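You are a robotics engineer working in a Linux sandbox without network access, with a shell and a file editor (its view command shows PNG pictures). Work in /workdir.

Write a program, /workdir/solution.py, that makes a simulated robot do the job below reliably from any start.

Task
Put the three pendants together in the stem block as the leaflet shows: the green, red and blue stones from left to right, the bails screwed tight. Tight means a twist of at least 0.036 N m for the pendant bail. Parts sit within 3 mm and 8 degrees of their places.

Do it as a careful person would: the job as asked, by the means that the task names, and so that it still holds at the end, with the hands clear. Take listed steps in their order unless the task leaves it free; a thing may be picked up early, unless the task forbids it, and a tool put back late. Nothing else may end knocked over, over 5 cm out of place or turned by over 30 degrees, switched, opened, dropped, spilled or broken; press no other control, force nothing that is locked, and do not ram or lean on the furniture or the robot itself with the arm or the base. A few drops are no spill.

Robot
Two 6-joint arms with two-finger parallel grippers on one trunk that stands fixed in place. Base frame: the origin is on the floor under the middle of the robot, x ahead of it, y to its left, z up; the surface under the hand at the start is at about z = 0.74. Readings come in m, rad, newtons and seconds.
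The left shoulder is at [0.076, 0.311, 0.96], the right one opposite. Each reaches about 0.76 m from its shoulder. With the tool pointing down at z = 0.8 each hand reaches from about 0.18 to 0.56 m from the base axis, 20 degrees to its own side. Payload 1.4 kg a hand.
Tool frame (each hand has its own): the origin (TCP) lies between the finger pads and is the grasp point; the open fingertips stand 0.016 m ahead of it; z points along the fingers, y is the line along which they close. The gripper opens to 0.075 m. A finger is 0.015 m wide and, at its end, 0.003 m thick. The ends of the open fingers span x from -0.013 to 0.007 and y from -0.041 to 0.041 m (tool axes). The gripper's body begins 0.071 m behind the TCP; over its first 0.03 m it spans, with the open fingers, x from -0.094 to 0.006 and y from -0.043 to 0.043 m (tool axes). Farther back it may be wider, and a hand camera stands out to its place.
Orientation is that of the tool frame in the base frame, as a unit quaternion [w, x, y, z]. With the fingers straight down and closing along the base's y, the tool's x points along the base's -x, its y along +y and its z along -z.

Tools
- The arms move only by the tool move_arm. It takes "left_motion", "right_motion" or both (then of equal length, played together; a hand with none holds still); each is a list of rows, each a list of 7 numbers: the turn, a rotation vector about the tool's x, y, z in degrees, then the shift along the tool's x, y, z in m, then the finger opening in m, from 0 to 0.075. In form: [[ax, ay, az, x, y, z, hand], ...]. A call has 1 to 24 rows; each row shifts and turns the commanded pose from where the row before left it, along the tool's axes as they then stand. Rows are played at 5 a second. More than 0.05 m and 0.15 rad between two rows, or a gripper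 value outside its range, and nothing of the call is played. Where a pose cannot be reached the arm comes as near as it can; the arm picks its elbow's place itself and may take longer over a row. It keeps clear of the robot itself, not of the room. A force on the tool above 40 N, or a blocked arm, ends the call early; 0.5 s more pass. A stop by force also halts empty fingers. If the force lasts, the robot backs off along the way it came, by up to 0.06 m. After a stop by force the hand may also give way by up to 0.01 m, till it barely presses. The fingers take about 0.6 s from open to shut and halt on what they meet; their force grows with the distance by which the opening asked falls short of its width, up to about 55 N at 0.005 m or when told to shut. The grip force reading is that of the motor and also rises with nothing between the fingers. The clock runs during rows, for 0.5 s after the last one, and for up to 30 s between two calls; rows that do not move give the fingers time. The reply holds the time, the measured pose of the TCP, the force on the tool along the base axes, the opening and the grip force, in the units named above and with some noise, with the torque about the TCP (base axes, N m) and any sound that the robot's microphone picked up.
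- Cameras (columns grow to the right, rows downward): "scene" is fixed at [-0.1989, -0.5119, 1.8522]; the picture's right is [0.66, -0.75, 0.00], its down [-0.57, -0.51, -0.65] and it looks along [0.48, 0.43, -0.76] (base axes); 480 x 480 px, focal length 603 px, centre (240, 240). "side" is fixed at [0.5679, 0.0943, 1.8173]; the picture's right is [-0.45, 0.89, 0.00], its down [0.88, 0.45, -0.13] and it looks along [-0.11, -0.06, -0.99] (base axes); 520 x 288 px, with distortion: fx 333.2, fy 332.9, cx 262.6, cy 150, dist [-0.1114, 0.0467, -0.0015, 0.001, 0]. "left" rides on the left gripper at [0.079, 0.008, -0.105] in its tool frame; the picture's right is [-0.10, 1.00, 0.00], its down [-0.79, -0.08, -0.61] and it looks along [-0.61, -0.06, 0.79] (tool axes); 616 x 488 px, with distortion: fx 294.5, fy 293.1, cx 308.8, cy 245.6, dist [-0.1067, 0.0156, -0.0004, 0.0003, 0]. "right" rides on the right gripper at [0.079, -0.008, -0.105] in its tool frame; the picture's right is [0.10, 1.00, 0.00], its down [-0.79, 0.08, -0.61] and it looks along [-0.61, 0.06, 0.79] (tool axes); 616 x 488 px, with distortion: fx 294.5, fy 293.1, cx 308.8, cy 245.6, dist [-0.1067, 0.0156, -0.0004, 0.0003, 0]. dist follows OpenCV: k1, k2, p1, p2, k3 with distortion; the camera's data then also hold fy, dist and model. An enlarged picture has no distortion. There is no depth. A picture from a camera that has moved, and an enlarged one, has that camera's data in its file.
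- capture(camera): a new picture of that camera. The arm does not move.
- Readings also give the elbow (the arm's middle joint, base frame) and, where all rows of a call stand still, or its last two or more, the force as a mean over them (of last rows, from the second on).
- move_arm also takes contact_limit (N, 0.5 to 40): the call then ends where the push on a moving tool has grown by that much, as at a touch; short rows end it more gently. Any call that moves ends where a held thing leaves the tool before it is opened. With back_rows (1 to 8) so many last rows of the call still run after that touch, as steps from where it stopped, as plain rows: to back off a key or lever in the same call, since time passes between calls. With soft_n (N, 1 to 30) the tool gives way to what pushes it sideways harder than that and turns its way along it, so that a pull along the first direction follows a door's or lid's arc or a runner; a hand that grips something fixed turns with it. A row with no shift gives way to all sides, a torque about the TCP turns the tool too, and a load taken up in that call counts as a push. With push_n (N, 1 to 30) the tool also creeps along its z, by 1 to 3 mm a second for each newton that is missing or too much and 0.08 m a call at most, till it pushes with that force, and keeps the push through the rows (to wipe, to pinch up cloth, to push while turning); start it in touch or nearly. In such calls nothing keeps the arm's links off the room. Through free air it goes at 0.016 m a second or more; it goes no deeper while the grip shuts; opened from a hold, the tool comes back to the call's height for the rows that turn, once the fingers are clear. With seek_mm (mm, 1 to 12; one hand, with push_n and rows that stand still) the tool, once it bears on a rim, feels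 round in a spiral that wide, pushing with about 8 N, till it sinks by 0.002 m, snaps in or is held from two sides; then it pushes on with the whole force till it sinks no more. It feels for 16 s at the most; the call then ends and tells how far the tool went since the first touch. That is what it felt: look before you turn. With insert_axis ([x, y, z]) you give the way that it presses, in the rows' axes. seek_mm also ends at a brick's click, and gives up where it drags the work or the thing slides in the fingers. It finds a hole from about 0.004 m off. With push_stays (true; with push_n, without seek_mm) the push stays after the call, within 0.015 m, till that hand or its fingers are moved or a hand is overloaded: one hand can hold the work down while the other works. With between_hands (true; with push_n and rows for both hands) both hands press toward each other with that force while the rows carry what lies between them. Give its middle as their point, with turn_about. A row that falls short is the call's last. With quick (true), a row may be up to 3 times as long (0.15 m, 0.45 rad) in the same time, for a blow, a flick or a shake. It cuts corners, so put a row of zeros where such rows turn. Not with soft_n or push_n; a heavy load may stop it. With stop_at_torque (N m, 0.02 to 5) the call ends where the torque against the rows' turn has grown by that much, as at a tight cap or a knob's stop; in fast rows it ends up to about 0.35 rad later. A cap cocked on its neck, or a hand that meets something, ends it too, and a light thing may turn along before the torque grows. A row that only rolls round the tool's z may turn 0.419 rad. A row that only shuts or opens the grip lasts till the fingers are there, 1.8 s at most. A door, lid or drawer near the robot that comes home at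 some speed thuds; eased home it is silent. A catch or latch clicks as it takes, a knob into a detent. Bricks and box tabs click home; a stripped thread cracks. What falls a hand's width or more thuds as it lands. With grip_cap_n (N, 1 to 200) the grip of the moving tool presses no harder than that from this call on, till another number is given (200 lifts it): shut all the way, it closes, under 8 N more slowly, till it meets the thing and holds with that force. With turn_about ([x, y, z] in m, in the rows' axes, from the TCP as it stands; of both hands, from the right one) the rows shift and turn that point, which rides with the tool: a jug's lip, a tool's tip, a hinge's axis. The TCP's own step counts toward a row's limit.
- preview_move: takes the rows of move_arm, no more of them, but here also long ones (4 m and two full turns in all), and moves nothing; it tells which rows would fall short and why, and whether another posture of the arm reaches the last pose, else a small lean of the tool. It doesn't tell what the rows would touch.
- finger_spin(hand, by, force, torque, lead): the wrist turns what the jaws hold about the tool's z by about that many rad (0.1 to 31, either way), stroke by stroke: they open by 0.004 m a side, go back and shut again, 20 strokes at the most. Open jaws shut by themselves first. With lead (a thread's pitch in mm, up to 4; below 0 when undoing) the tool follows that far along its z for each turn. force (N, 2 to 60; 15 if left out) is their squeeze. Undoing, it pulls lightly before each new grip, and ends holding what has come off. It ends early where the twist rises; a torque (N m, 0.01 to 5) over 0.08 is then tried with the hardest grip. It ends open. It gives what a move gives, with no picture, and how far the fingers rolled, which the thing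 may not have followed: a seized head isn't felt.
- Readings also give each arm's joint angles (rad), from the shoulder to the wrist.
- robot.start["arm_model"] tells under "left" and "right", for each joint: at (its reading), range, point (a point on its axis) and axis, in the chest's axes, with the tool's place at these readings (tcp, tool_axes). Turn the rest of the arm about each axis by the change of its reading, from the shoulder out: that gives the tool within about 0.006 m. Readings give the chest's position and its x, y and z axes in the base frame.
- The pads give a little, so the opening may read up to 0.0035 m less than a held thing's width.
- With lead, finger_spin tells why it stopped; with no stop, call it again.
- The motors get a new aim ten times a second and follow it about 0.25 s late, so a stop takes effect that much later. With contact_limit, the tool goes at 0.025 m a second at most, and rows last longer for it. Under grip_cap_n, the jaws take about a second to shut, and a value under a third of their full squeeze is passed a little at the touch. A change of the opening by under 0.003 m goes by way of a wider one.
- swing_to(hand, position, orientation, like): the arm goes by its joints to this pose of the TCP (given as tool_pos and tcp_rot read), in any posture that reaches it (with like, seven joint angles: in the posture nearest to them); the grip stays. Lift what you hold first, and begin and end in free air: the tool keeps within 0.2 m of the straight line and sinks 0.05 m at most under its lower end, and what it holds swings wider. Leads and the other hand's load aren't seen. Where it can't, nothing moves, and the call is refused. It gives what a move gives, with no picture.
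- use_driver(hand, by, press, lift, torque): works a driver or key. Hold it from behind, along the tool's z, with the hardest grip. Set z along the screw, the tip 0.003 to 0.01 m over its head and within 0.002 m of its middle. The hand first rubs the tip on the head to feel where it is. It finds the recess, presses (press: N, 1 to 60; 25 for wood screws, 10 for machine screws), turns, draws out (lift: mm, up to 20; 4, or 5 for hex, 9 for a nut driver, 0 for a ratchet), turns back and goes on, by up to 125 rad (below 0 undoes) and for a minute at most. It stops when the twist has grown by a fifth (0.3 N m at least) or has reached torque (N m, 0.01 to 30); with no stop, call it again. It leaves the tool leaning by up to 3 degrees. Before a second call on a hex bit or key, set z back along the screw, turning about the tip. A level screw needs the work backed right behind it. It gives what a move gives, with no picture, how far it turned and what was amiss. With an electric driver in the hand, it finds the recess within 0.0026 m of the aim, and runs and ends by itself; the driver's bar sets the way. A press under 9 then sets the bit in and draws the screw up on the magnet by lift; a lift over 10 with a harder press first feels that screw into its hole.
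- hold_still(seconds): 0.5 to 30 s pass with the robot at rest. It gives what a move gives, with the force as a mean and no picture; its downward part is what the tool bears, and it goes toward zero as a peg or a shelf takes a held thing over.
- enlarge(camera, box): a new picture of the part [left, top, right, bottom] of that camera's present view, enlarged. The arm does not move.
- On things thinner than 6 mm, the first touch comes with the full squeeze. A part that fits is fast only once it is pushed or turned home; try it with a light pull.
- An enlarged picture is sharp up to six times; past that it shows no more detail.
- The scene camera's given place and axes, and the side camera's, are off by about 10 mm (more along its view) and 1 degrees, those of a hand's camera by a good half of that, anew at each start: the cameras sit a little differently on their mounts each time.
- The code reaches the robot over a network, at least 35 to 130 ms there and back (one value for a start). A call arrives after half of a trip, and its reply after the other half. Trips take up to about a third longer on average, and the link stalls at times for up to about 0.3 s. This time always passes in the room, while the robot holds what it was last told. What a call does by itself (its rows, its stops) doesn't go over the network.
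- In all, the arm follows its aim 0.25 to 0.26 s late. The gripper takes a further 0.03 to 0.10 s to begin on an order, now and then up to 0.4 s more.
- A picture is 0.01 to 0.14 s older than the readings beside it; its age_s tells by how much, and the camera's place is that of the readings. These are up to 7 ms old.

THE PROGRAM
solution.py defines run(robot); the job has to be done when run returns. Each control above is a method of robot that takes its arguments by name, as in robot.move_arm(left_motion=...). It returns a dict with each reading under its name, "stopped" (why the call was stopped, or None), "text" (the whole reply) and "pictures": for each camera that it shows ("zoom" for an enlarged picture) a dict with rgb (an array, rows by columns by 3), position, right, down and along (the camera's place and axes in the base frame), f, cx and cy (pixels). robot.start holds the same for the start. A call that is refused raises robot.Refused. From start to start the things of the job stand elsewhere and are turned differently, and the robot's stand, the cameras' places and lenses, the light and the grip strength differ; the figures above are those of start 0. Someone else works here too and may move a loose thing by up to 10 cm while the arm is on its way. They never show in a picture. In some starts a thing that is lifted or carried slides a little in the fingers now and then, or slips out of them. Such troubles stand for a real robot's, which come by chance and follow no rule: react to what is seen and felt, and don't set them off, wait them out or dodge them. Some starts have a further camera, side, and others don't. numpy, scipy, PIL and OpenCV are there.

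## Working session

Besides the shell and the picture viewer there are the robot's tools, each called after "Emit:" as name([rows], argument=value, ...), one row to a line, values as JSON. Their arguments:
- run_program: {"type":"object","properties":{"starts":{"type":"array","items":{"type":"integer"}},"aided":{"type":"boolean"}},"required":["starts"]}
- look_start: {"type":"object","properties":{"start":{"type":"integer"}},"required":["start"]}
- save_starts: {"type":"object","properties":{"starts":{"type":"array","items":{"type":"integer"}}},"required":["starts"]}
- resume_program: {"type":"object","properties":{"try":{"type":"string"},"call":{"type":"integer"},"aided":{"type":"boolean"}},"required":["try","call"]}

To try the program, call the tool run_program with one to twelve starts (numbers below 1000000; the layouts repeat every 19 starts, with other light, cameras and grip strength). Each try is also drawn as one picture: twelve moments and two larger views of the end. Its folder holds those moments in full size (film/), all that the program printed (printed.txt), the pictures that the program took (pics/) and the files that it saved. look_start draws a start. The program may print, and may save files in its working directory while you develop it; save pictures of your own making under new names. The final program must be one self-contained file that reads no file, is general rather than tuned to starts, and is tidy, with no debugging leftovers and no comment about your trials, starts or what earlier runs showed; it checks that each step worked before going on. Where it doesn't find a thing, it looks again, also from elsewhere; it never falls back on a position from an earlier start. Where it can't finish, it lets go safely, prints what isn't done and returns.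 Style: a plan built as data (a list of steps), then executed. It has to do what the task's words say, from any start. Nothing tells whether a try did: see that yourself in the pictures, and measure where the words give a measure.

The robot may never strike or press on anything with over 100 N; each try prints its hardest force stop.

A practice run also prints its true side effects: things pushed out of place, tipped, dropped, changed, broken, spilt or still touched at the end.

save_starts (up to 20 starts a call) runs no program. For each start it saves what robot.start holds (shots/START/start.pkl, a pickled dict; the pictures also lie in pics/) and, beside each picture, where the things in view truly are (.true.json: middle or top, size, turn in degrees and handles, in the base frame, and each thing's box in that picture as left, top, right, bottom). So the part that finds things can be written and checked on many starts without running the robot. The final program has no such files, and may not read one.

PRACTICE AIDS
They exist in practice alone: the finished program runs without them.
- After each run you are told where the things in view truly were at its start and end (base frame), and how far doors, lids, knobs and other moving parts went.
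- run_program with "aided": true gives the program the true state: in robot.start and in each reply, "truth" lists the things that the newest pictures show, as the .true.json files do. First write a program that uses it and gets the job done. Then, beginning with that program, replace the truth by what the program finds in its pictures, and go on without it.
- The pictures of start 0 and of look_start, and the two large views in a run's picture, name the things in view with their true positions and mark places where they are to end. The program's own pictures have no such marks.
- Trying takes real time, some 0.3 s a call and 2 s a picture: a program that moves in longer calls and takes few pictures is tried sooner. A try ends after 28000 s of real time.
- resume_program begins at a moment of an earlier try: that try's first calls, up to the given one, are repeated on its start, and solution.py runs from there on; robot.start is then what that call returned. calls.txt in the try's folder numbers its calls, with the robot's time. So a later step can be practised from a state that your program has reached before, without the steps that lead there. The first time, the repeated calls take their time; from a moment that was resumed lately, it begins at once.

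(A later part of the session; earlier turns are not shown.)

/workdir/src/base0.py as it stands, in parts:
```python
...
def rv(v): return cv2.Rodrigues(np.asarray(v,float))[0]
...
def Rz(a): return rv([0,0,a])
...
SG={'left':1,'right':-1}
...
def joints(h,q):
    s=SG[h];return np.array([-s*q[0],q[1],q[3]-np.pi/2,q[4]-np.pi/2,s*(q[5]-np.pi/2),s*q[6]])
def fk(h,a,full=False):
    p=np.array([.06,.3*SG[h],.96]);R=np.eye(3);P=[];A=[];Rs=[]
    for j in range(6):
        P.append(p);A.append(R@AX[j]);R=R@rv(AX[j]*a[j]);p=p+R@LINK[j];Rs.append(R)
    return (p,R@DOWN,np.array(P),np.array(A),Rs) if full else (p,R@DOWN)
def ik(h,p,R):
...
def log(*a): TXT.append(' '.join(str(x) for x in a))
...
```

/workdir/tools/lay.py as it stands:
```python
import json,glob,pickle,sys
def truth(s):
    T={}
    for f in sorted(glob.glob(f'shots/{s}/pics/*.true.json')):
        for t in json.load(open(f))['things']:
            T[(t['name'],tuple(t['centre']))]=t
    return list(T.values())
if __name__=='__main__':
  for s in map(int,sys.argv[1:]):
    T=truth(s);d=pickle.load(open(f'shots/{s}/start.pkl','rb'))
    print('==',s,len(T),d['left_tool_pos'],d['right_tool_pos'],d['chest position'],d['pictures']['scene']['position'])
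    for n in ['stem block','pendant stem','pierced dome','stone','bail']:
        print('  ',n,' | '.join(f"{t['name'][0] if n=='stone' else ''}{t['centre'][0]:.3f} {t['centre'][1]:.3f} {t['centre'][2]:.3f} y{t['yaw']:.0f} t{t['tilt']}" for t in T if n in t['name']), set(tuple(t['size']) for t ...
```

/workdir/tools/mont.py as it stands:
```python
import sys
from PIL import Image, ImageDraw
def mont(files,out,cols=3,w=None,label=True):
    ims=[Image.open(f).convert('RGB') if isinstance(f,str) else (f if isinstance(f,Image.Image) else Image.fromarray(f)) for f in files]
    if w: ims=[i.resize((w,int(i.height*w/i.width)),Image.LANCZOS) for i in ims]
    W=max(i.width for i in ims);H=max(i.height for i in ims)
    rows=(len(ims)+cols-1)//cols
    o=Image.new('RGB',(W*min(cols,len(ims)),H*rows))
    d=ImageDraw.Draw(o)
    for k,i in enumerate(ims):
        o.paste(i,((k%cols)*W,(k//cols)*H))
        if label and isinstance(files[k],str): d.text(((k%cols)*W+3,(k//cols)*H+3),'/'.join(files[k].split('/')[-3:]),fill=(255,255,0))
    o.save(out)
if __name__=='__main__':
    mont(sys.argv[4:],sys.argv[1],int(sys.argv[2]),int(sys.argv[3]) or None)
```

```bash
cd /workdir; ls -d runs/*; d=$(ls -d runs/* | tail -1); head -30 $d/log.txt; ls -la $d; df -h /workdir
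```

```text
runs/002_start0
runs/003_start2
runs/005_start2
runs/005_start8
runs/005_start9
l swing t=0.9 real 1.0 cmd [0.25 0.47 0.96] err [ 1.1  0.5 -0.9] [-3. 14. -8.  4.  7. 10.] None [3.8, 1.2, 1.9] 0.075 0.1
r swing t=1.8 real 0.9 cmd [ 0.25 -0.42  0.96] err [ 3.7 -3.9  0.1] [ -4.  14. -13.  -5.  -3.   4.] None [3.2, -2.0, 1.6] 0.075 0.1
l go t=3.5 real 1.6 cmd [0.28 0.25 0.9 ] err [-5.   3.7 -0.7] [ 7. -8. 18.  3.  4. -6.] None [-2.7, 0.0, -0.6] 0.075 0.1
l go t=4.7 real 1.0 cmd [0.28 0.25 0.9 ] err [-3.9  2.8 -0.3] [ 5. -8. 14.  3.  4. -6.] None [-3.0, 1.0, -0.7] 0.075 0.1
l go t=6.2 real 1.2 cmd [0.28 0.25 0.9 ] err [-3.8  2.4 -0.3] [ 3. -8. 14.  1.  4. -6.] None [-2.9, 1.8, -1.2] 0.0501 0.0
l go t=7.7 real 1.4 cmd [0.28 0.25 0.9 ] err [-3.6  2.7 -0.2] [ 3. -8. 14.  1.  4. -8.] None [-1.9, 0.5, -0.6] 0.025 0.0
l go t=9.2 real 1.2 cmd [0.28 0.25 0.9 ] err [-3.6  2.4 -0.2] [ 3. -8. 14.  1.  4. -6.] None [-1.4, 0.5, -0.1] 0.0 38.3
l go t=10.5 real 1.1 cmd [0.28 0.25 0.9 ] err [-3.4  2.4 -0.3] [ 3. -8. 13.  1.  4. -5.] None [-2.3, 0.9, -0.3] 0.075 0.1
l go t=13.1 real 2.3 cmd [0.4624 0.3127 0.8644] err [-4.1 -2.4  1.6] [-4. -7.  6. 12. -6. -8.] None [-5.2, -0.3, -0.6] 0.075 0.0
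l go t=17.5 real 4.6 cmd [0.5255 0.1232 0.905 ] err [1.2 2.5 3.1] [  3. -17.  19. -17.   8.  10.] None [-5.4, 1.8, -0.9] 0.075 0.1
l go t=20.4 real 2.4 cmd [0.4259 0.256  0.8803] err [ 2.4 -1.1 -3.8] [-0. 16. -9. -5. -6. -8.] None [4.3, -0.5, 0.9] 0.075 0.0
l go t=22.8 real 2.4 cmd [0.4007 0.0718 0.925 ] err [-3.   0.2 -7.3] [ 1. 22. -7. 15. -8. 12.] None [4.4, -2.8, -0.1] 0.075 0.1
l go t=24.4 real 1.7 cmd [0.3679 0.165  0.8959] err [ 0.7 -0.7 -1.4] [ -5.  14. -11.   3.  11.  14.] None [2.1, -2.4, -0.3] 0.075 0.1
l go t=26.9 real 2.3 cmd [0.4786 0.071  0.934 ] err [-0.3  1.   3.6] [  3. -21.  23. -15.  -8.  -5.] None [-6.5, 4.0, -2.0] 0.075 0.0
l go t=29.5 real 2.4 cmd [0.3896 0.2669 0.9183] err [ 4.9  0.3 -3.1] [ -3.  25. -25.   4.   9.  -6.] None [4.3, -0.7, 0.1] 0.075 0.2
l go t=31.9 real 2.6 cmd [0.3983 0.0085 0.9355] err [-5.2  0.8 -2.1] [ -3.  -6.  17.   3. -11.   6.] None [-4.2, 2.7, -0.8] 0.075 0.0
l go t=33.6 real 1.6 cmd [ 0.4148 -0.0175  0.9146] err [-2.8  0.5  1.1] [-6. -8.  5.  4.  8. 10.] None [-2.0, 0.7, 0.4] 0.075 0.1
l go t=36.4 real 2.5 cmd [0.403  0.2038 0.9305] err [-0.9 -0.4 -0.2] [ -4.  -9.  11. -10.   7.  -7.] None [-4.1, 0.6, -0.6] 0.075 0.1
l go t=40.5 real 3.7 cmd [0.5389 0.128  0.909 ] err [-1.8  4.3  2.6] [  4. -11.  10.   5.  11.  13.] None [-3.8, 1.1, 0.1] 0.075 0.0
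l go t=42.7 real 2.1 cmd [0.5254 0.2899 0.916 ] err [ 0.4  3.1 -1.9] [ 2. -0.  7. -7. 10. -8.] None [1.6, 0.5, -0.5] 0.075 0.0
l go t=44.9 real 2.1 cmd [0.3812 0.2016 0.888 ] err [ 2.8 -0.7 -0.4] [  2.  14. -13.   2.  -5.  -2.] None [3.6, -0.5, 0.7] 0.075 0.1
l go t=47.4 real 2.3 cmd [0.4996 0.025  0.8876] err [2.6 2.7 5.5] [ 5. -8. -7.  6.  6.  7.] None [-7.7, 4.1, -0.9] 0.075 0.1
l go t=49.8 real 2.7 cmd [0.4773 0.2739 0.9226] err [ 1.3  1.7 -6.4] [  1.  23. -12.   2.   9.   5.] None [3.2, 0.9, -0.7] 0.075 0.1
l go t=52.2 real 2.4 cmd [0.3819 0.0511 0.8784] err [-0.7  0.2  1.2] [  4.  -9.   8.  -5. -10.   2.] None [-4.5, 2.9, -0.6] 0.075 0.1
l go t=54.5 real 2.1 cmd [0.4979 0.1551 0.8577] err [2.  2.8 3.7] [  2.  -2. -18.  10.   9.  -8.] None [-1.6, 0.5, -0.2] 0.075 0.1
l go t=56.7 real 2.4 cmd [0.4612 0.2548 0.8795] err [ 0.9 -3.3 -2.9] [ -6.  17. -16.  10.  -4.  -1.] None [4.3, -1.0, 0.8] 0.075 0.1
l go t=58.6 real 1.8 cmd [0.3976 0.1174 0.8732] err [-3.   0.   0.5] [  2. -16.  23. -14. -15.  -7.] None [-5.2, 2.5, -0.5] 0.075 0.0
l go t=60.8 real 1.9 cmd [0.4851 0.2228 0.9022] err [-3.9  2.  -6.9] [-0. 11.  9.  4.  7.  5.] None [3.5, -1.1, -0.2] 0.075 0.0
l go t=62.6 real 1.6 cmd [0.4002 0.3259 0.9258] err [ 0.9  0.7 -2.9] [ -3.  17. -11.   4.  14.   8.] None [3.7, 0.4, 0.1] 0.075 0.1
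l go t=64.7 real 1.8 cmd [0.4363 0.1563 0.8517] err [ 0.8 -0.5  5.5] [  4. -14.  -5.   9. -12.  -1.] None [1.4, 0.7, 0.9] 0.075 0.0
total 69360
drwxr-xr-x 4 agent agent     4096 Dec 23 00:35 .
drwxr-xr-x 7 agent agent     4096 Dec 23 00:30 ..
-rw-r--r-- 1 agent agent     2772 Jan  1  1970 calls.txt
drwxr-xr-x 2 agent agent     4096 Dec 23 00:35 film
-rw-r--r-- 1 agent agent  1088769 Jan  1  1970 film.png
-rw-r--r-- 1 agent agent 69892107 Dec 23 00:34 log.pkl
-rw-r--r-- 1 agent agent     9483 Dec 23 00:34 log.txt
drwxr-xr-x 2 agent agent     4096 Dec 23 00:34 pics
-rw-r--r-- 1 agent agent        0 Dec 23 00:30 printed.txt
-rw-r--r-- 1 agent agent     5060 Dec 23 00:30 solution.py
Filesystem      Size  Used Avail Use% Mounted on
/dev/vda        252G  1.8G   80G   3% /
```

```bash
cd /workdir; cat > tmp/v.py <<'E'
import pickle,sys;sys.path.insert(0,'tools')
from mont import mont
st,LOG=pickle.load(open('runs/005_start8/log.pkl','rb'))
P=[e for e in LOG if e['k']=='pic']
mont([P[i]['c']['rgb'] for i in (1,5,7,8,9,10,11,12,13)],'tmp/m.png',3)
E
python tmp/v.py
```

```text
(no output)
```

View /workdir/tmp/m.png

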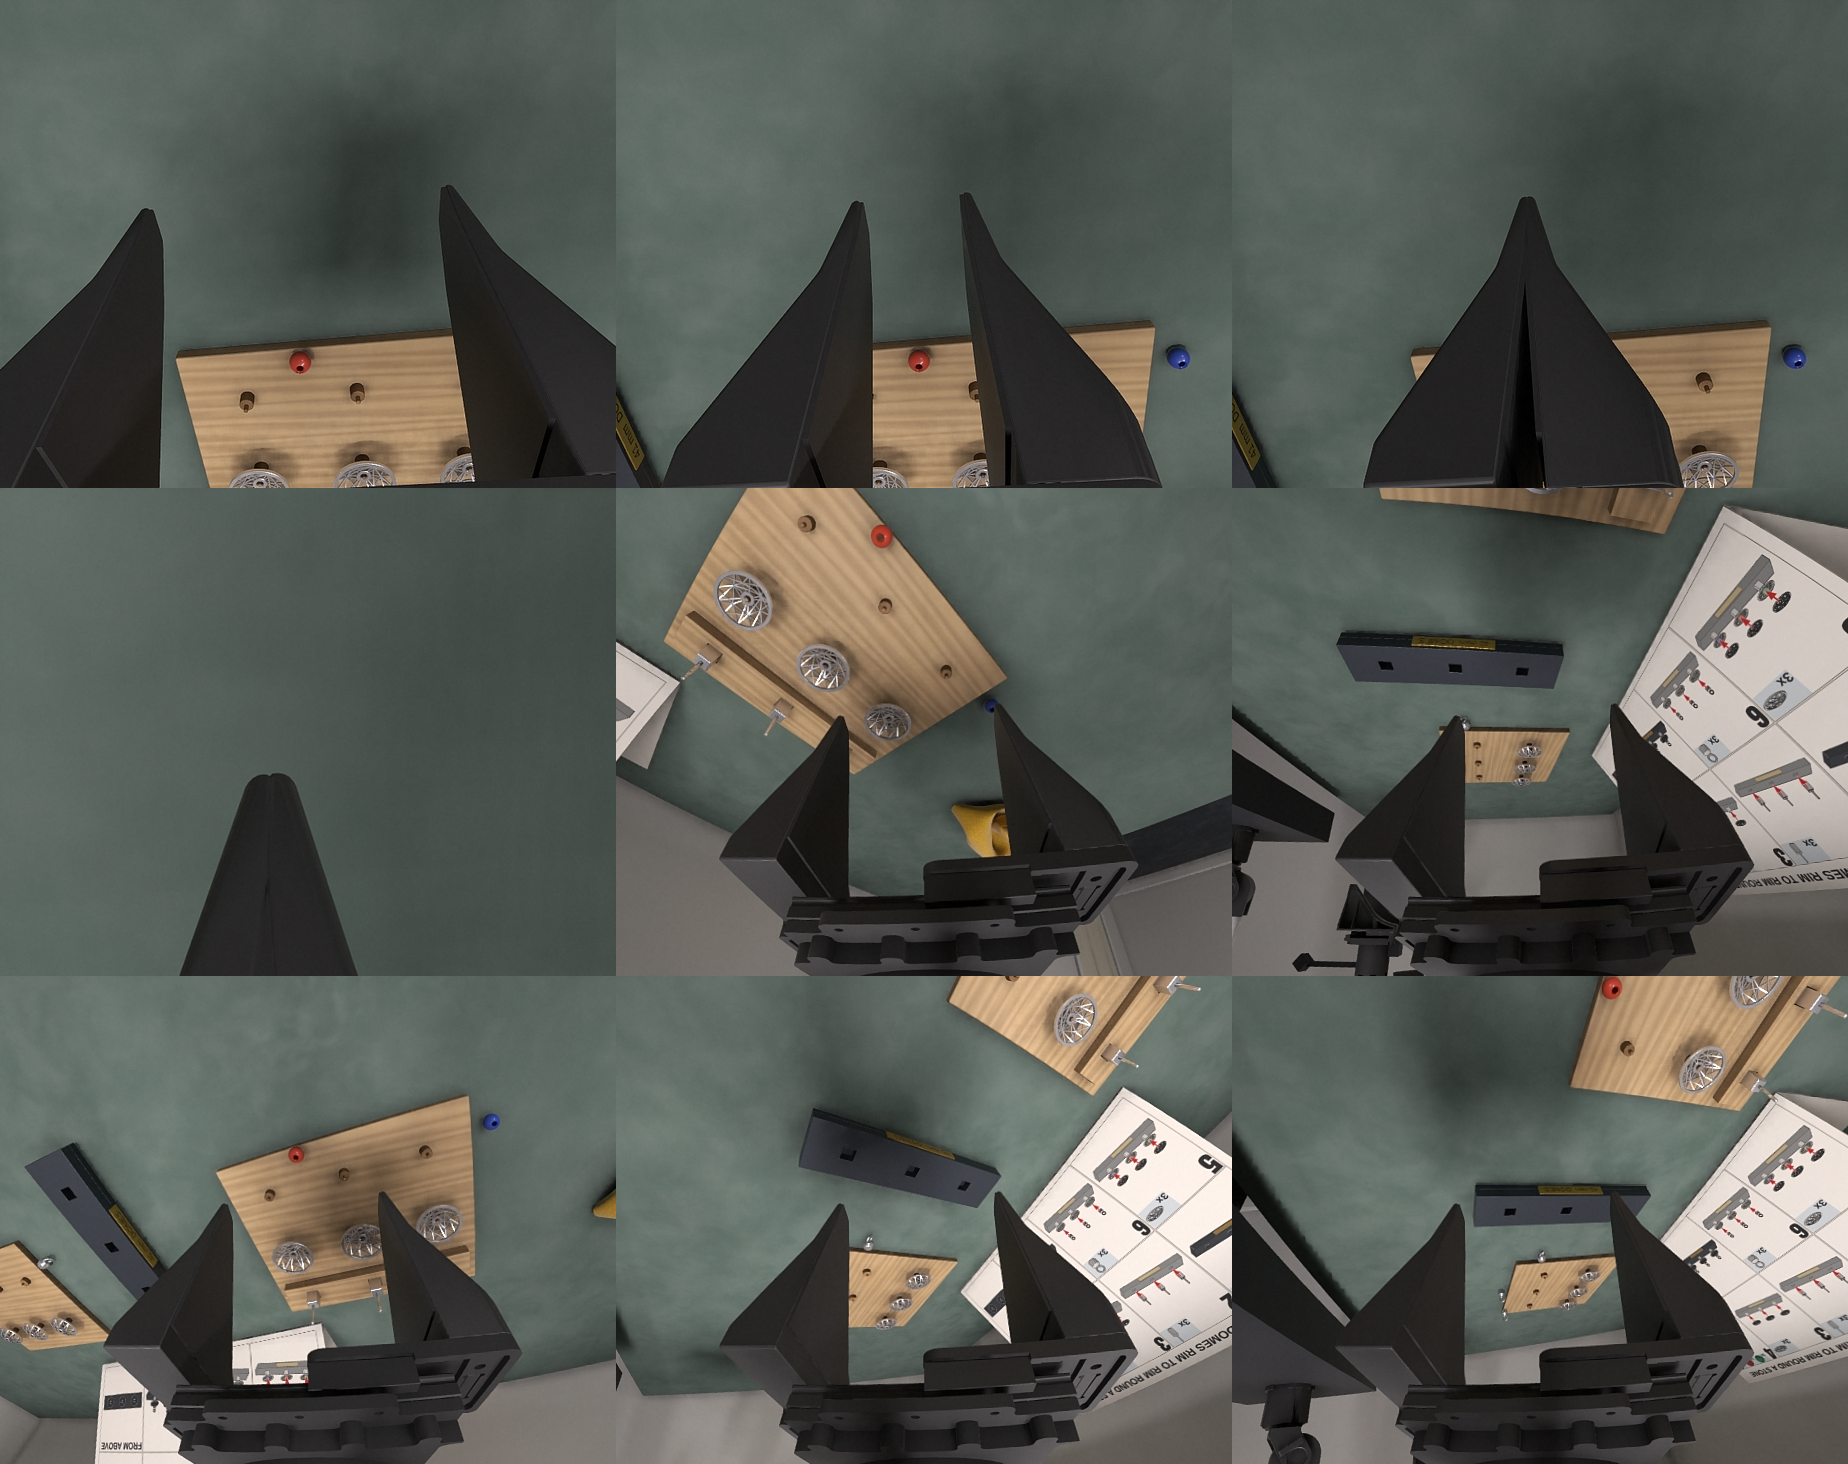

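```bash
cd /workdir; cat > tmp/sfm.py <<'E'
import sys;sys.path[:0]=['tools','src']
from base0 import *
from mont import mont
from scipy.optimize import least_squares
import scipy.sparse as sp
K=np.array([[294.5,0,308.8],[0,293.1,245.6],[0,0,1]]);D=np.array([-0.1067,0.0156,-0.0004,0.0003,0])
def proj(X,p,R):
    x=(X-p)@R;z=np.maximum(x[...,2],1e-3);a=x[...,0]/z;b=x[...,1]/z;r2=np.minimum(a*a+b*b,4);k=1+D[0]*r2+D[1]*r2*r2
    return np.stack([(a*k+2*D[2]*a*b+D[3]*(r2+2*a*a))*K[0,0]+K[0,2]-.5,(b*k+D[2]*(r2+2*b*b)+2*D[3]*a*b)*K[1,1]+K[1,2]-.5],-1)
gx,gy=np.meshgrid(np.arange(.12,.85,.001),np.arange(-.6,.65,.001),indexing='ij');G=np.stack([gx,gy,gx*0+.74],-1).astype(np.float32)
def tmask(rgb):
    f=cv2.GaussianBlur(rgb.astype(np.float32),(0,0),1.2)+2
    a=np.log(f[...,1]/f[...,0]);b=np.log(f[...,1]/f[...,2])
    m=(a>.08)&(b>-.02)&(f[...,1]>35)
    a0,b0=np.median(a[m]),np.median(b[m])
    m=(abs(a-a0)<.12)&(abs(b-b0)<.08)&(f[...,1]>35)&(a>.05)
    m=cv2.morphologyEx(m.astype(np.uint8),cv2.MORPH_CLOSE,np.ones((3,3)))
    return cv2.erode(m,np.ones((9,9)))
def rect(rgb,m,p,R):
    uv=proj(G,p.astype(np.float32),R.astype(np.float32)).astype(np.float32)
    g=np.log(rgb.astype(np.float32).mean(2)+3)
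    M=cv2.remap(m,uv,None,cv2.INTER_NEAREST)*(np.linalg.norm(G-p,axis=-1)<2.2*(p[2]-.74))
    M=M.astype(np.float32);I=cv2.remap(g,uv,None,cv2.INTER_LINEAR)*M
    bl=lambda s:cv2.GaussianBlur(I,(0,0),s)/(cv2.GaussianBlur(M,(0,0),s)+1e-6)
    return np.clip((bl(1.2)-bl(4))*M,-.04,.04),M
def load(run,h):
    st,LOG=pickle.load(open(run+'/log.pkl','rb'))
    return [e for e in LOG if e['k']=='pic' and e['h']==h and e['tag']=='cal']
if __name__=='__main__':
    P=load('runs/005_start8','left')
    o=[]
    for e in P[2:5]:
        c=e['c'];I,M=rect(c['rgb'],tmask(c['rgb']),c['position'],np.c_[c['right'],c['down'],c['along']])
        o.append(np.clip(128+I[50:650,400:1000]*5000,0,255).astype(np.uint8))
    mont(o,'tmp/m.png',3)
    for e in P[:8]:
        c=e['c'];p,R=fk('left',joints('left',e['r']['left_joint angles']));print((p-e['r']['left_tool_pos'])*1e3,R.T@(c['position']-p),R.T@c['right'],R.T@c['along'],c['age_s'])
E
python tmp/sfm.py
```

```text
[-0.3353 -0.2974 -0.3097] [ 0.0794  0.0077 -0.1049] [-0.0973  0.9952  0.0006] [-0.61   -0.0601  0.7901] 0.029
[-0.3815  0.0287 -0.6309] [ 0.0787  0.0075 -0.105 ] [-0.0984  0.9952 -0.0001] [-0.61   -0.0602  0.7902] 0.033
[ 0.4757 -0.1435  0.3443] [ 0.0795  0.0075 -0.1046] [-0.0977  0.9952  0.0009] [-0.6066 -0.0602  0.7927] 0.036
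[ 0.2941  0.4812 -0.0401] [ 0.0786  0.007  -0.1047] [-0.0993  0.9951  0.0021] [-0.6095 -0.0625  0.7904] 0.029
[0.0414 0.3102 0.3937] [ 0.0788  0.0073 -0.1045] [-0.0974  0.9952  0.0018] [-0.6101 -0.0612  0.79  ] 0.031
[-0.0749 -0.33   -0.4504] [ 0.079   0.0074 -0.1053] [-0.0976  0.9953  0.0008] [-0.6099 -0.0605  0.7902] 0.043
[ 0.0152  0.0914 -0.1671] [ 0.0796  0.0074 -0.1048] [-0.0975  0.9952 -0.0005] [-0.609  -0.0592  0.7909] 0.036
[-0.2907 -0.323  -0.1728] [ 0.0792  0.0074 -0.1048] [-0.0967  0.9953  0.0005] [-0.6085 -0.0594  0.7913] 0.029
```

View /workdir/tmp/m.png

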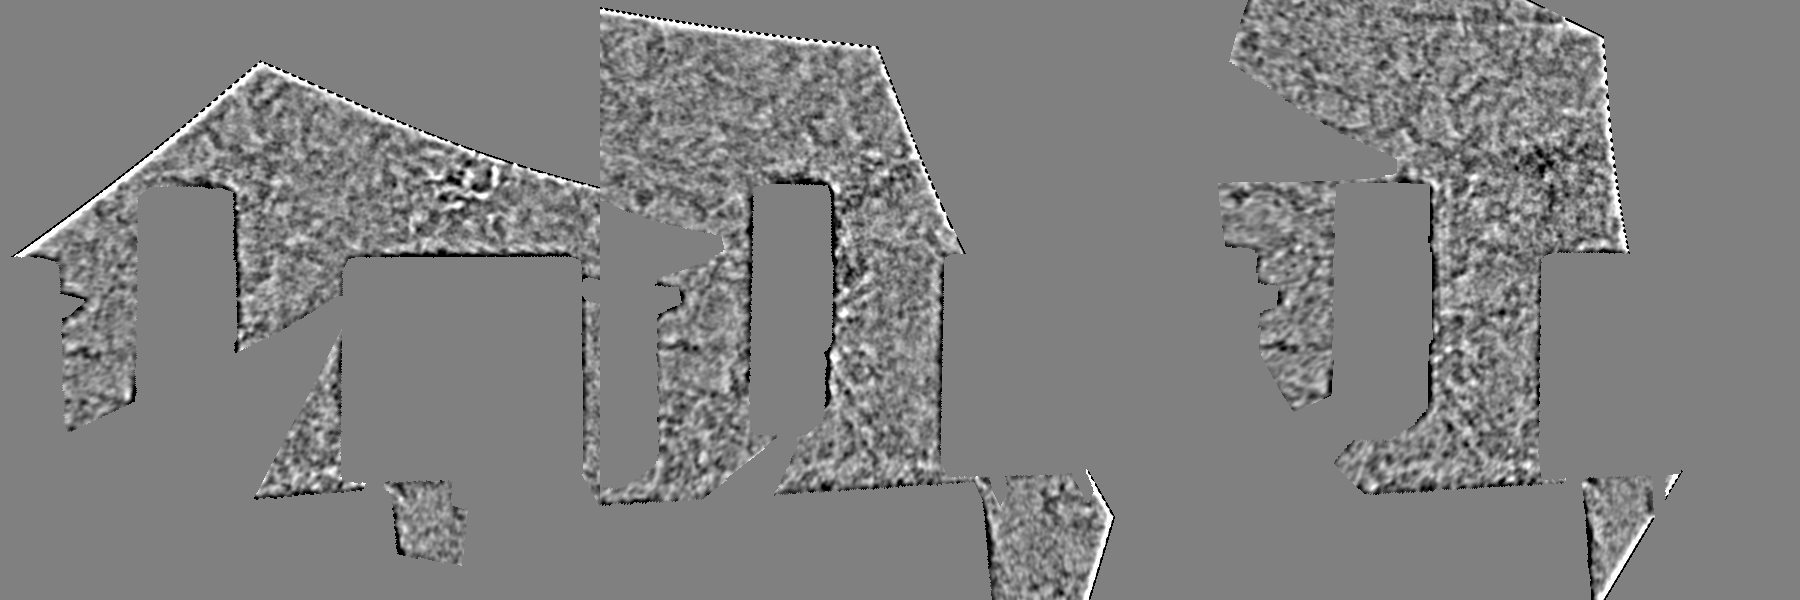

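```bash
cd /workdir; grep -ho '"name": "[a-z ]*board[^}]*' shots/*/pics/*.true.json | sort | uniq | head; cat > tmp/cal.py <<'E'
import sys;sys.path[:0]=['tools','src','tmp']
from sfm import *
from lay import truth
def nominal(h):
    g=SG[h];z=np.array([-.6091,-.0598*g,.7909]);x=np.array([-.0977*g,.9952,0]);z/=np.linalg.norm(z);x-=z*(x@z);x/=np.linalg.norm(x)
    return np.array([.0792,.0076*g,-.1047]),np.c_[x,np.cross(z,x),z]
def rectpts(l,w,z,step=.006):
    C=np.array([[-l,-w,0],[l,-w,0],[l,w,0],[-l,w,0]])/2+[0,0,z];X=[];T=[];N=[]
    for i in range(4):
        a,b=C[i],C[(i+1)%4];L=np.linalg.norm(b-a);n=int(L/step);t=(b-a)/L
        for s in (np.arange(n)+.5)/n: X.append(a+s*(b-a));T.append(t);N.append([t[1],-t[0],0])
    return np.array(X),np.array(T),np.array(N)
MASS=[(1,1.47,[0,0,.13]),(2,.98,[.12,0,.055]),(3,.47,[.0,0,-.055]),(4,.4,[0,0,0]),(5,.9,[0,0,-.08])]
def torque(h,a):
    p,R,P,A,Rs=fk(h,a,True);t=np.zeros(6)
    for j,m,c in MASS:
        X=P[j]+Rs[j]@c
        t[:j+1]+=(np.cross(X-P[:j+1],[0,0,-9.81*m])*A[:j+1]).sum(1)
    return t
def measure(img,mask,X,T,N,p,R,rng):
    u=proj(X,p,R);t=proj(X+T*1e-4,p,R)-u;t/=np.linalg.norm(t,axis=1)[:,None]+1e-12;n=np.c_[t[:,1],-t[:,0]]
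    n*=np.sign(((proj(X+N*1e-4,p,R)-u)*n).sum(1))[:,None]
    ok=(((X-p)@R)[:,2]>.04)&(u[:,0]>4)&(u[:,0]<611)&(u[:,1]>4)&(u[:,1]<483)
    ok[ok]=~mask[u[ok,1].astype(int),u[ok,0].astype(int)]
    if not ok.any(): return ok,u[ok],n[ok]
    s=np.arange(-rng-3,rng+3.1,.5);pr=0
    for d in(-1,0,1):
        pr=pr+cv2.remap(img,(u[:,None]+d*t[:,None]+s[None,:,None]*n[:,None]).astype(np.float32),None,cv2.INTER_CUBIC,borderMode=cv2.BORDER_REPLICATE)/3
    from scipy.ndimage import gaussian_filter1d as gf
    g=-gf(pr,1.5,axis=1,order=1)*2;k=g[:,6:-6].argmax(1)+6;i=np.arange(len(k))
    a,b,c=g[i,k-1],g[i,k],g[i,k+1];d=s[k]+.5*.5*(a-c)/np.minimum(a-2*b+c,-1e-9)
    ok&=(b>4)&(b>=a)&(b>=c)
    return ok,(u+d[:,None]*n)[ok],n[ok]
class Cal:
    def __init__(s,run,st,h):
        s.h=h;s.P=load(run,h);s.t0,s.R0=nominal(h)
        T=truth(st);D=[t for t in T if 'dome' in t['name']]
        lo=[t for t in D if t['tilt']>90];up=[t for t in D if t['tilt']<90]
        c=np.mean([t['centre'] for t in up],0);y=np.radians(up[0]['yaw'])
        s.obj=np.array([[*np.mean([t['centre'] for t in lo],0)[:2],np.radians(lo[0]['yaw'])],[c[0]+.05*np.sin(y),c[1]-.05*np.cos(y),y]])
        s.mod=[rectpts(.22,.2,.749),rectpts(.22,.18,.749)]
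        mx=np.median([e['c']['rgb'].max(2) for e in s.P],0);sd=np.std([e['c']['rgb'].max(2) for e in s.P],0)
        s.mask=cv2.dilate((mx<62).astype(np.uint8),np.ones((13,13)))>0;s.mask[385:,110:520]=True
        for e in s.P:
            c=e['c'];R=np.c_[c['right'],c['down'],c['along']];R=Rot.from_matrix(R).as_matrix()@s.R0.T
            e['a']=ik(h,c['position']-R@s.t0,R);e['tau']=torque(h,e['a']);e['dq']=ik(h,e['p'],e['R'])-e['a']
        s.x=dict(off=np.zeros(6),ct=np.zeros(3),cr=np.zeros(3),sag=np.zeros(6),dq=np.zeros(6),sc=np.zeros(6),sg=np.zeros(6),obj=np.zeros(6),dim=np.zeros(4),base=np.zeros(6),link=np.zeros(9),free=np.zeros(6*len(s.P)),K=np.zeros(4))
        s.sig=dict(off=.05,ct=.008,cr=.015,sag=np.array([.01,.01,.01,.1,.1,.1]),dq=1,sc=.05,sg=.02,obj=np.array([.0003,.0003,.001,.01,.003,.01]),dim=np.array([.002,.002,.002,.1]),base=.01,link=.005,free=.003,K=.02)
    def pose(s,i,x):
        e=s.P[i];a=e['a']+x['off']+x['sag']*e['tau']+x['dq']*e['dq']+x['sc']*e['a']+x['sg']*np.tanh(e['tau']/.02)
        p,R,P,A,Rs=fk(s.h,a,True);p=p+Rs[1]@x['link'][:3]+Rs[2]@x['link'][3:6]+Rs[3]@x['link'][6:]
        p=p+R@(s.t0+x['ct']);R=R@s.R0@rv(x['cr'])
        B=rv(x['base'][3:]);p=P[0]+B@(p-P[0])+x['base'][:3];R=B@R
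        f=x['free'][6*i:6*i+6];return p+f[:3],rv(f[3:]*4)@R
    def pts(s,k,x):
        o=s.obj[k]+x['obj'][3*k:3*k+3];R=Rz(o[2]);X,T,N=s.mod[k]
        return (X*[1+x['dim'][2*k],1+x['dim'][2*k+1],1])@R.T+[o[0],o[1],0],T@R.T,N@R.T
    def meas(s,rng):
        s.M=[]
        for i,e in enumerate(s.P):
            f=e['c']['rgb'].astype(np.float32);img=f[...,0] if rng<6 else 120*np.clip(np.log((f[...,0]+5)/(f[...,1]+5)),-.1,.2)
            s.M.append([measure(img,s.mask,*s.pts(k,s.x),*s.pose(i,s.x),rng) for k in(0,1)])
    def res(s,x):
        r=[];Xs=[s.pts(k,x)[0] for k in(0,1)]
        for i,M in enumerate(s.M):
            p,R=s.pose(i,x)
            for X,(ok,u,n) in zip(Xs,M):
                v=proj(X[ok],p,R);v=v+(v-[308,245])*x['K'][:2]+x['K'][2:]*300
                r.append(((v-u)*n).sum(1))
        return np.concatenate(r)
    def fit(s,keys,sc,it=3):
        sig=np.concatenate([np.broadcast_to(s.sig[k],s.x[k].shape) for k in keys])
        def un(v):
            x=dict(s.x);i=0
            for k in keys: x[k]=v[i:i+len(x[k])];i+=len(x[k])
            return x
        v=np.concatenate([s.x[k] for k in keys])
        r=s.res(un(v));J=np.array([(s.res(un(v+d*1e-6))-r)/1e-6 for d in np.eye(len(v))]).T
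        for _ in range(it*4):
            r=s.res(un(v));w=1/(1+(r/sc)**2)/sc**2/4
            H=J.T@(J*w[:,None])+np.diag(sig**-2.);v=v-np.linalg.solve(H,J.T@(w*r)+v/sig**2)
        s.x=un(v);s.sd=un(np.sqrt(np.diag(np.linalg.inv(H))));r=s.res(s.x);return len(r),round(np.median(abs(r)),3),round(np.percentile(abs(r),90),3)
if __name__=='__main__':
  for st in (8,9,2):
   for h in('left','right'):
    c=Cal(f'runs/005_start{st}',st,h);B=['off','ct','cr','obj','dim']
    for rng in(30,15,8,4,3):
        c.meas(rng);r=c.fit(B+['sag']*(rng<10),rng/6)
    print(st,h,r,*[f'{k}{(c.x[k]*1e3).round(1)}' for k in B+['sag']])
    x0=c.x
    for ex in('dq','sc','sg','base','link','K','free'):
        c.x=x0;r=c.fit(B+['sag',ex],.4);print('    ',ex,r,(c.x[ex]*1e3).round(1) if ex!='free' else (c.x[ex].reshape(-1,6).std(0)*1e3).round(2))
    c.x=x0
E
time python tmp/cal.py
```

```text
"name": "stone board", "centre": [0.53, 0.37, 0.752], "size": [0.22, 0.2, 0.025], "yaw": -90.0, "tilt": 0, "foot_top_z": [0.74, 0.765], "box": [128, 87, 206, 153]
"name": "stone board", "centre": [0.53, 0.37, 0.752], "size": [0.22, 0.2, 0.025], "yaw": -90.0, "tilt": 0, "foot_top_z": [0.74, 0.765], "box": [184, 315, 327, 428]
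"name": "stone board", "centre": [0.53, 0.37, 0.752], "size": [0.22, 0.2, 0.025], "yaw": -90.0, "tilt": 0, "foot_top_z": [0.74, 0.765], "box": [232, 271, 336, 363]
"name": "stone board", "centre": [0.53, 0.37, 0.752], "size": [0.22, 0.2, 0.025], "yaw": -90.0, "tilt": 0, "foot_top_z": [0.74, 0.765], "box": [615, 327, 633, 347]
"name": "stone board", "centre": [0.539, 0.391, 0.752], "size": [0.22, 0.2, 0.025], "yaw": -91.0, "tilt": 0, "foot_top_z": [0.74, 0.765], "box": [146, 182, 220, 260]
"name": "stone board", "centre": [0.539, 0.391, 0.752], "size": [0.22, 0.2, 0.025], "yaw": -91.0, "tilt": 0, "foot_top_z": [0.74, 0.765], "box": [177, 61, 278, 167]
"name": "stone board", "centre": [0.539, 0.391, 0.752], "size": [0.22, 0.2, 0.025], "yaw": -91.0, "tilt": 0, "foot_top_z": [0.74, 0.765], "box": [339, 200, 503, 312]
"name": "stone board", "centre": [0.539, 0.391, 0.752], "size": [0.22, 0.2, 0.025], "yaw": -91.0, "tilt": 0, "foot_top_z": [0.74, 0.765], "box": [613, 320, 634, 342]
8 left (4468, np.float64(0.449), np.float64(1.355)) off[-3.8  0.8 -2.6  2.9 11.6  2.3] ct[ 5.4  2.5 -6.3] cr[1.4 4.7 2.2] obj[-1.9  0.4 -1.5  6.5 -4.4  1.5] dim[  6.    0.1   5.6 113.5] sag[0.  0.3 0.4 3.5 1.7 0. ]
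     dq (4468, np.float64(0.325), np.float64(1.105)) [-436.8  -68.8  -89.8  -93.3 -106.7  -12.1]
     sc (4468, np.float64(0.414), np.float64(1.314)) [ -4.2 -10.   15.8  12.3  59.1  -1.1]
     sg (4468, np.float64(0.404), np.float64(1.228)) [ 0.   0.3 -0.6  1.9 -0.1  0. ]
     base (4468, np.float64(0.398), np.float64(1.252)) [ 3.3 -1.8 -0.6  0.2 -6.7 -0.1]
     link (4468, np.float64(0.402), np.float64(1.226)) [-0.2 -0.7  3.4  2.2 -0.7  0.8 -1.5 -0.7 -1.1]
     K (4468, np.float64(0.418), np.float64(1.323)) [ 5.8  3.8 -6.7  5.6]
     free (4468, np.float64(0.071), np.float64(0.235)) [0.65 0.67 0.64 0.68 0.33 0.54]
8 right (4011, np.float64(0.374), np.float64(1.284)) off[  7.  -46.   43.5 -28.5 -11.7 -10.6] ct[ 0.7 -0.4  8.5] cr[ 5.7 -1.1  0.6] obj[ 0.3  0.6 -1.2 11.8  0.3  4. ] dim[  1.2  -2.2  -2.1 102.7] sag[ 0.   2.1 -3.6  8.4 14.3  0. ]
     dq (4011, np.float64(0.317), np.float64(1.035)) [-366.4  -62.9  -24.6   13.6 -156.3  -32.4]
     sc (4011, np.float64(0.327), np.float64(1.289)) [-2.  -9.2 -9.4 -3.6 -6.9  1.9]
     sg (4011, np.float64(0.361), np.float64(1.29)) [ 0.  -6.2  5.5  0.6 -0.3  0. ]
     base (4011, np.float64(0.305), np.float64(1.16)) [ -5.7  -0.7  -0.7  -1.6 -10.6   0.1]
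     link (4011, np.float64(0.319), np.float64(1.224)) [-1.7  0.3 -2.2 -2.   0.3 -2.5 -0.8  0.3 -0.7]
     K (4011, np.float64(0.36), np.float64(1.259)) [ 3.  -1.4 -2.3  5.7]
     free (4011, np.float64(0.081), np.float64(0.286)) [1.01 1.37 0.91 0.86 0.6  0.63]
9 left (4301, np.float64(0.555), np.float64(1.599)) off[ -8.6   2.    5.8 -10.5  24.1  -1.5] ct[-1.1  6.5 -4.2] cr[ 1.8 -5.7 -7.8] obj[-1.9  0.8 -3.2  5.1 -3.8 -0.2] dim[  5.6  -5.    7.3 112.7] sag[ 0.   0.5 -0.4  0.7 -5.8  0. ]
     dq (4301, np.float64(0.403), np.float64(1.185)) [-552.5  -76.2  -91.9 -137.6 -170.4    4.6]
     sc (4301, np.float64(0.485), np.float64(1.474)) [-2.7 -2.6 18.3  7.1 60.7 -2.7]
     sg (4301, np.float64(0.486), np.float64(1.564)) [ 0.   0.3  1.5  2.1 -0.2  0. ]
     base (4301, np.float64(0.406), np.float64(1.28)) [ -0.2  -3.    2.9  -0.9 -17.7  -0.2]
     link (4301, np.float64(0.485), np.float64(1.434)) [-0.2 -1.   3.8  3.  -1.   0.7  0.1 -1.   2. ]
     K (4301, np.float64(0.532), np.float64(1.582)) [ 6.3  7.  -8.6  0.5]
     free (4301, np.float64(0.079), np.float64(0.254)) [0.91 0.75 0.94 1.23 0.43 0.54]
9 right (3926, np.float64(0.408), np.float64(1.394)) off[  8.5 -41.9  34.  -31.7 -19.5  -5.3] ct[-1.8 -0.8  2.5] cr[-8.9  8.2  7.4] obj[ 0.3  0.6 -1.2 10.8 -0.2  3.1] dim[ 2.  -4.8 -6.6 95.5] sag[ 0.   2.3 -2.5  5.7  5.5  0. ]
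     dq (3926, np.float64(0.348), np.float64(1.457)) [-198.5  -73.7  -62.6  -12.8 -138.  -110.7]
     sc (3926, np.float64(0.371), np.float64(1.319)) [  1.    5.  -15.6 -13.2  12.5   0.3]
     sg (3926, np.float64(0.398), np.float64(1.406)) [ 0.  -5.7  4.7  0.2  0.3  0. ]
     base (3926, np.float64(0.284), np.float64(1.097)) [ -7.9  -1.3   3.7  -2.  -19.3   0.2]
     link (3926, np.float64(0.347), np.float64(1.306)) [-1.2  0.6 -2.6 -3.1  0.6 -2.7  1.3  0.6  1.6]
     K (3926, np.float64(0.392), np.float64(1.36)) [ 2.4  1.3 -3.   5.9]
     free (3926, np.float64(0.072), np.float64(0.251)) [0.98 1.6  0.96 1.17 0.68 0.63]
2 left (4482, np.float64(0.595), np.float64(1.858)) off[ -3.   28.1 -25.4  28.4   6.7 -56.6] ct[  9.1   4.6 -17.9] cr[10.5 -4.   1.2] obj[ -3.2   1.1  -4.1   2.   -5.8 -12.9] dim[ 13.2   6.    7.6 120.7] sag[  0.   -0.9   1.8   1.8 -15.4   0. ]
     dq (4482, np.float64(0.444), np.float64(1.476)) [-604.3 -101.   -90.   -41.3 -129.4  -21.9]
     sc (4482, np.float64(0.476), np.float64(1.712)) [ -7.5 -12.9  26.1  14.4  69.8  -4.7]
     sg (4482, np.float64(0.559), np.float64(1.747)) [ 0.   4.6 -3.4  2.  -0.5  0. ]
     base (4482, np.float64(0.39), np.float64(1.326)) [  7.   -3.1   3.   -4.3 -14.   -0. ]
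     link (4482, np.float64(0.459), np.float64(1.651)) [ 0.6 -0.6  5.7  4.6 -0.6  2.5 -0.7 -0.6  8.2]
     K (4482, np.float64(0.538), np.float64(1.937)) [11.1 11.1 -3.9 15.9]
     free (4482, np.float64(0.077), np.float64(0.236)) [1.06 1.68 0.92 1.17 0.44 0.61]
2 right (2588, np.float64(0.818), np.float64(2.511)) off[-51.8  -0.3  45.7 156.4  36.6  47.6] ct[ 5.5 -4.8  8.2] cr[-4.8  6.4  2. ] obj[ -0.4   0.   -1.6 -54.4 -10.5 -49.3] dim[   0.5    0.1    5.1 -246. ] sag[ 0.   0.5 -8.4 23.5  1.8  0. ]
     dq (2588, np.float64(0.659), np.float64(2.611)) [-425.3  -80.3  -14.6  -37.    51.5 -213.1]
     sc (2588, np.float64(0.701), np.float64(2.256)) [ -12.5   69.6   -0.1  -12.7 -112.8   -1.4]
     sg (2588, np.float64(0.718), np.float64(2.664)) [ 0.   1.2  5.4 -0.7 -2.1  0. ]
     base (2588, np.float64(0.624), np.float64(2.392)) [ 27.2 -11.1  -0.4  -0.7  -5.4  -0.5]
     link (2588, np.float64(0.776), np.float64(2.361)) [-2.2 -0.8  1.1  0.5 -0.8  3.9 -1.3 -0.8 -5.2]
     K (2588, np.float64(0.769), np.float64(2.426)) [ -9.1   2.1 -11.8  -8.4]
     free (2588, np.float64(0.128), np.float64(1.321)) [1.56 2.52 1.85 1.5  1.21 0.75]
real	0m32.072s
user	0m43.618s
sys	0m0.526s
```

```bash
cd /workdir; sed -i 's/rectpts(.22,.18,.749)/rectpts(.22,.2,.749)/; s/c\[0\]+.05\*np.sin(y),c\[1\]-.05\*np.cos(y)/c[0]+.04*np.sin(y),c[1]-.04*np.cos(y)/; s/obj=np.array(\[.0003,.0003,.001,.01,.003,.01\]),dim=np.array(\[.002,.002,.002,.1\])/obj=np.array([.00003,.00003,.0001,.0003,.0003,.004]),dim=.002/' tmp/cal.py
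cat > tmp/cal2.py <<'E'
from cal import *
out={}
for st in (8,9,2):
   for h in('left','right'):
    c=Cal(f'runs/005_start{st}',st,h);B=['off','ct','cr','obj','dim']
    for rng in(40,30,15,8,4,3,3):
        c.meas(rng);r=c.fit(B+['sag','dq','base']*(rng<10),rng/6)
    print(st,h,r,*[f'{k}{(c.x[k]*1e3).round(1)}' for k in B+['sag','dq','base']])
    x0=c.x
    for ex in('sc','sg','link','K','free'):
        c.x=x0;r=c.fit(B+['sag','dq','base',ex],.4);print('    ',ex,*r,(c.x[ex]*1e3).round(1) if ex!='free' else (c.x[ex].reshape(-1,6).std(0)*1e3).round(2))
    r=c.fit(B+['sag','dq','base','free','K'],.3);print('   free+K',*r,c.x['K']*[1,1,300,300],c.x['dim'],c.x['obj'])
    out[st,h]=c
E
time python tmp/cal2.py
```

```text
8 left (4575, np.float64(0.265), np.float64(0.965)) off[ -2.7 -20.3  17.6   8.7  11.5   3.2] ct[ 4.8  3.2 -1.6] cr[-1.4  3.5  0.7] obj[-0.   0.  -0.   0.  -0.2  0.7] dim[-2.3 -2.7  1.6 -3. ] sag[ 0.   1.3 -2.1 10.5 13.9  0. ] dq[-399.3  -75.6  -85.   -94.3 -139.1  -32.9] base[ 3.1 -1.4 -4.1  1.3 -8.9 -0.1]
     sc 4575 0.231 0.971 [-2.5  4.5  3.3 10.3 10.3  1.9]
     sg 4575 0.23 0.897 [ 0.  -1.8  1.1  2.  -0.2  0. ]
     link 4575 0.25 0.978 [-1.   0.2  0.9 -0.1  0.2 -0.2 -1.6  0.2 -1.5]
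     K 4575 0.241 1.013 [ 1.5 -3.8 -4.6 10.1]
     free 4575 0.07 0.233 [0.49 0.41 0.46 0.39 0.34 0.3 ]
   free+K 4575 0.068 0.232 [ 0.0008 -0.001  -0.4385  1.2677] [-0.0017 -0.0009  0.0004 -0.0024] [-0.      0.     -0.      0.     -0.0002  0.0002]
8 right (4114, np.float64(0.262), np.float64(0.899)) off[  3.6 -15.7  29.8 -33.8 -10.7 -10.2] ct[ 0.8 -0.8  8.3] cr[ 5.5 -0.4  1.3] obj[-0.   0.  -0.   0.3 -0.3  0.5] dim[2.1 1.5 1.  0. ] sag[ 0.   1.3 -3.3  8.5 13.4  0. ] dq[-414.6  -58.3  -23.9   14.  -145.1  -43. ] base[ -7.4   0.8  -0.2  -0.7 -13.4   0.1]
     sc 4114 0.245 0.894 [ -1.6  -7.4  -5.9  -6.2 -15.5   0.9]
     sg 4114 0.249 0.909 [ 0.  -1.5  3.4  0.7  0.4  0. ]
     link 4114 0.236 0.917 [-0.6 -0.1 -1.  -1.  -0.1 -2.2 -1.9 -0.1  1.2]
     K 4114 0.239 0.855 [ 5.8  2.  -3.  10.8]
     free 4114 0.081 0.284 [0.4  0.44 0.45 0.48 0.32 0.37]
   free+K 4114 0.076 0.271 [ 0.0024 -0.0008 -0.9404  2.1493] [0.0028 0.     0.0005 0.0009] [-0.     -0.     -0.      0.0001  0.0002 -0.0002]
9 left (4382, np.float64(0.295), np.float64(0.86)) off[ -6.2 -10.   32.5 -11.7  25.4   0.2] ct[-1.4  6.9  2.3] cr[-1.2 -7.1 -9.3] obj[-0.   0.  -0.   0.1 -0.2  1.1] dim[-1.3 -1.6  2.6 -2.8] sag[ 0.   1.4 -3.2 10.1 11.   0. ] dq[-459.6  -66.4  -73.8  -98.  -183.3 -117. ] base[  0.9  -2.6  -2.4  -0.8 -20.2  -0.2]
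     sc 4382 0.282 0.862 [-0.7  1.2 -0.5  2.3  7.1  1.3]
     sg 4382 0.235 0.914 [ 0.  -0.8  3.5  1.9  0.2  0. ]
     link 4382 0.261 0.902 [-0.5  0.3  0.8 -0.2  0.3 -1.2 -2.3  0.3  2.8]
     K 4382 0.262 0.86 [ 6.4  1.7 -3.7 14.8]
     free 4382 0.077 0.25 [0.54 0.52 0.52 0.59 0.45 0.27]
   free+K 4382 0.076 0.246 [ 0.0017 -0.0003 -0.315   1.5625] [-0.0008 -0.0001  0.0019 -0.0012] [-0.  0. -0.  0. -0. -0.]
9 right (4019, np.float64(0.274), np.float64(0.988)) off[  3.9 -11.8  18.4 -42.3 -17.8  -4.4] ct[-2.2 -1.2  3.9] cr[-8.1  8.7  8. ] obj[-0.   0.  -0.   0.2 -0.5  1.1] dim[ 0.3  2.2 -1.8 -0.3] sag[ 0.   1.4 -0.3  5.1 11.7  0. ] dq[-295.5  -18.8   -2.9   -4.4 -177.8 -130. ] base[ -8.2   2.2   0.   -1.9 -21.9   0.2]
     sc 4019 0.244 1.023 [-2.6 -8.  -9.3 -9.3 14.4  0.1]
     sg 4019 0.253 0.96 [ 0.  -1.9  2.5  0.1  0.8  0. ]
     link 4019 0.254 0.954 [-0.1  0.4 -2.3 -1.7  0.4 -2.2  0.3  0.4  2.1]
     K 4019 0.241 1.049 [ 5.3  0.  -2.5 15.8]
     free 4019 0.072 0.235 [0.35 0.63 0.46 0.63 0.32 0.42]
   free+K 4019 0.068 0.235 [ 0.0011 -0.0018 -0.6674  1.7053] [ 0.0007 -0.0011 -0.0004 -0.0004] [-0.      0.     -0.      0.0001 -0.0001 -0.0002]
2 left (4679, np.float64(0.26), np.float64(0.727)) off[ -1.1   9.8   9.1  27.5   6.6 -52.8] ct[  9.5   5.2 -10.1] cr[ 4.3 -4.2  0.2] obj[-0.   0.   0.   0.  -0.2 -4.9] dim[ 0.2 -0.6  2.3 -4. ] sag[ 0.   0.5 -1.3 10.1 16.9  0. ] dq[-469.3 -101.   -72.5  -33.2 -163.1  -10.7] base[  7.   -3.5  -0.7  -1.1 -17.7  -0. ]
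     sc 4679 0.242 0.732 [ -0.7   2.4  -0.    7.8 -58.   -0.2]
     sg 4679 0.21 0.645 [ 0.   2.3 -0.8  2.2  0.3  0. ]
     link 4679 0.237 0.718 [ 0.6  0.6  0.2 -0.6  0.6  0.5 -1.5  0.6  3.9]
     K 4679 0.248 0.694 [ 4.8  1.7 -1.1  8.1]
     free 4679 0.076 0.234 [0.45 0.42 0.49 0.49 0.41 0.28]
   free+K 4679 0.077 0.23 [ 0.0016  0.0009 -0.1862  0.6717] [-0.0007 -0.      0.0029 -0.0016] [-0.     -0.      0.      0.      0.     -0.0069]
2 right (3124, np.float64(0.46), np.float64(1.711)) off[ -1.1 -32.  -14.3 148.7  40.1  39.3] ct[ 5.  -4.5  5.2] cr[-8.1  2.3 -0.4] obj[-0.   0.   0.   0.  -0.4 -6.3] dim[-0.2  0.8  1.9  0.4] sag[ 0.   2.2  9.2 -3.9 22.1  0. ] dq[-519.1 -192.    -6.9  154.8  -40.6 -333.8] base[43.8 -5.1 -0.6 -6.2 -0.2 -0. ]
     sc 3124 0.317 1.623 [  3.6  38.8 -28.  -54.2 -27.2   1. ]
     sg 3124 0.403 1.639 [ 0.  -4.9 -1.4 -0.9  0.7  0. ]
     link 3124 0.363 1.608 [-1.1 -0.7 -4.9 -1.4 -0.7  4.3  3.5 -0.7  2.6]
     K 3124 0.401 1.709 [ 9.9 10.2  2.  -2.1]
     free 3124 0.074 0.23 [1.31 0.91 0.64 0.67 0.88 0.36]
   free+K 3124 0.073 0.221 [ 0.002  -0.0008 -0.3333  1.5762] [ 0.0023 -0.0003  0.001   0.001 ] [-0.     -0.     -0.      0.0001  0.0001 -0.0075]
real	0m46.448s
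user	0m59.684s
sys	0m0.630s
```

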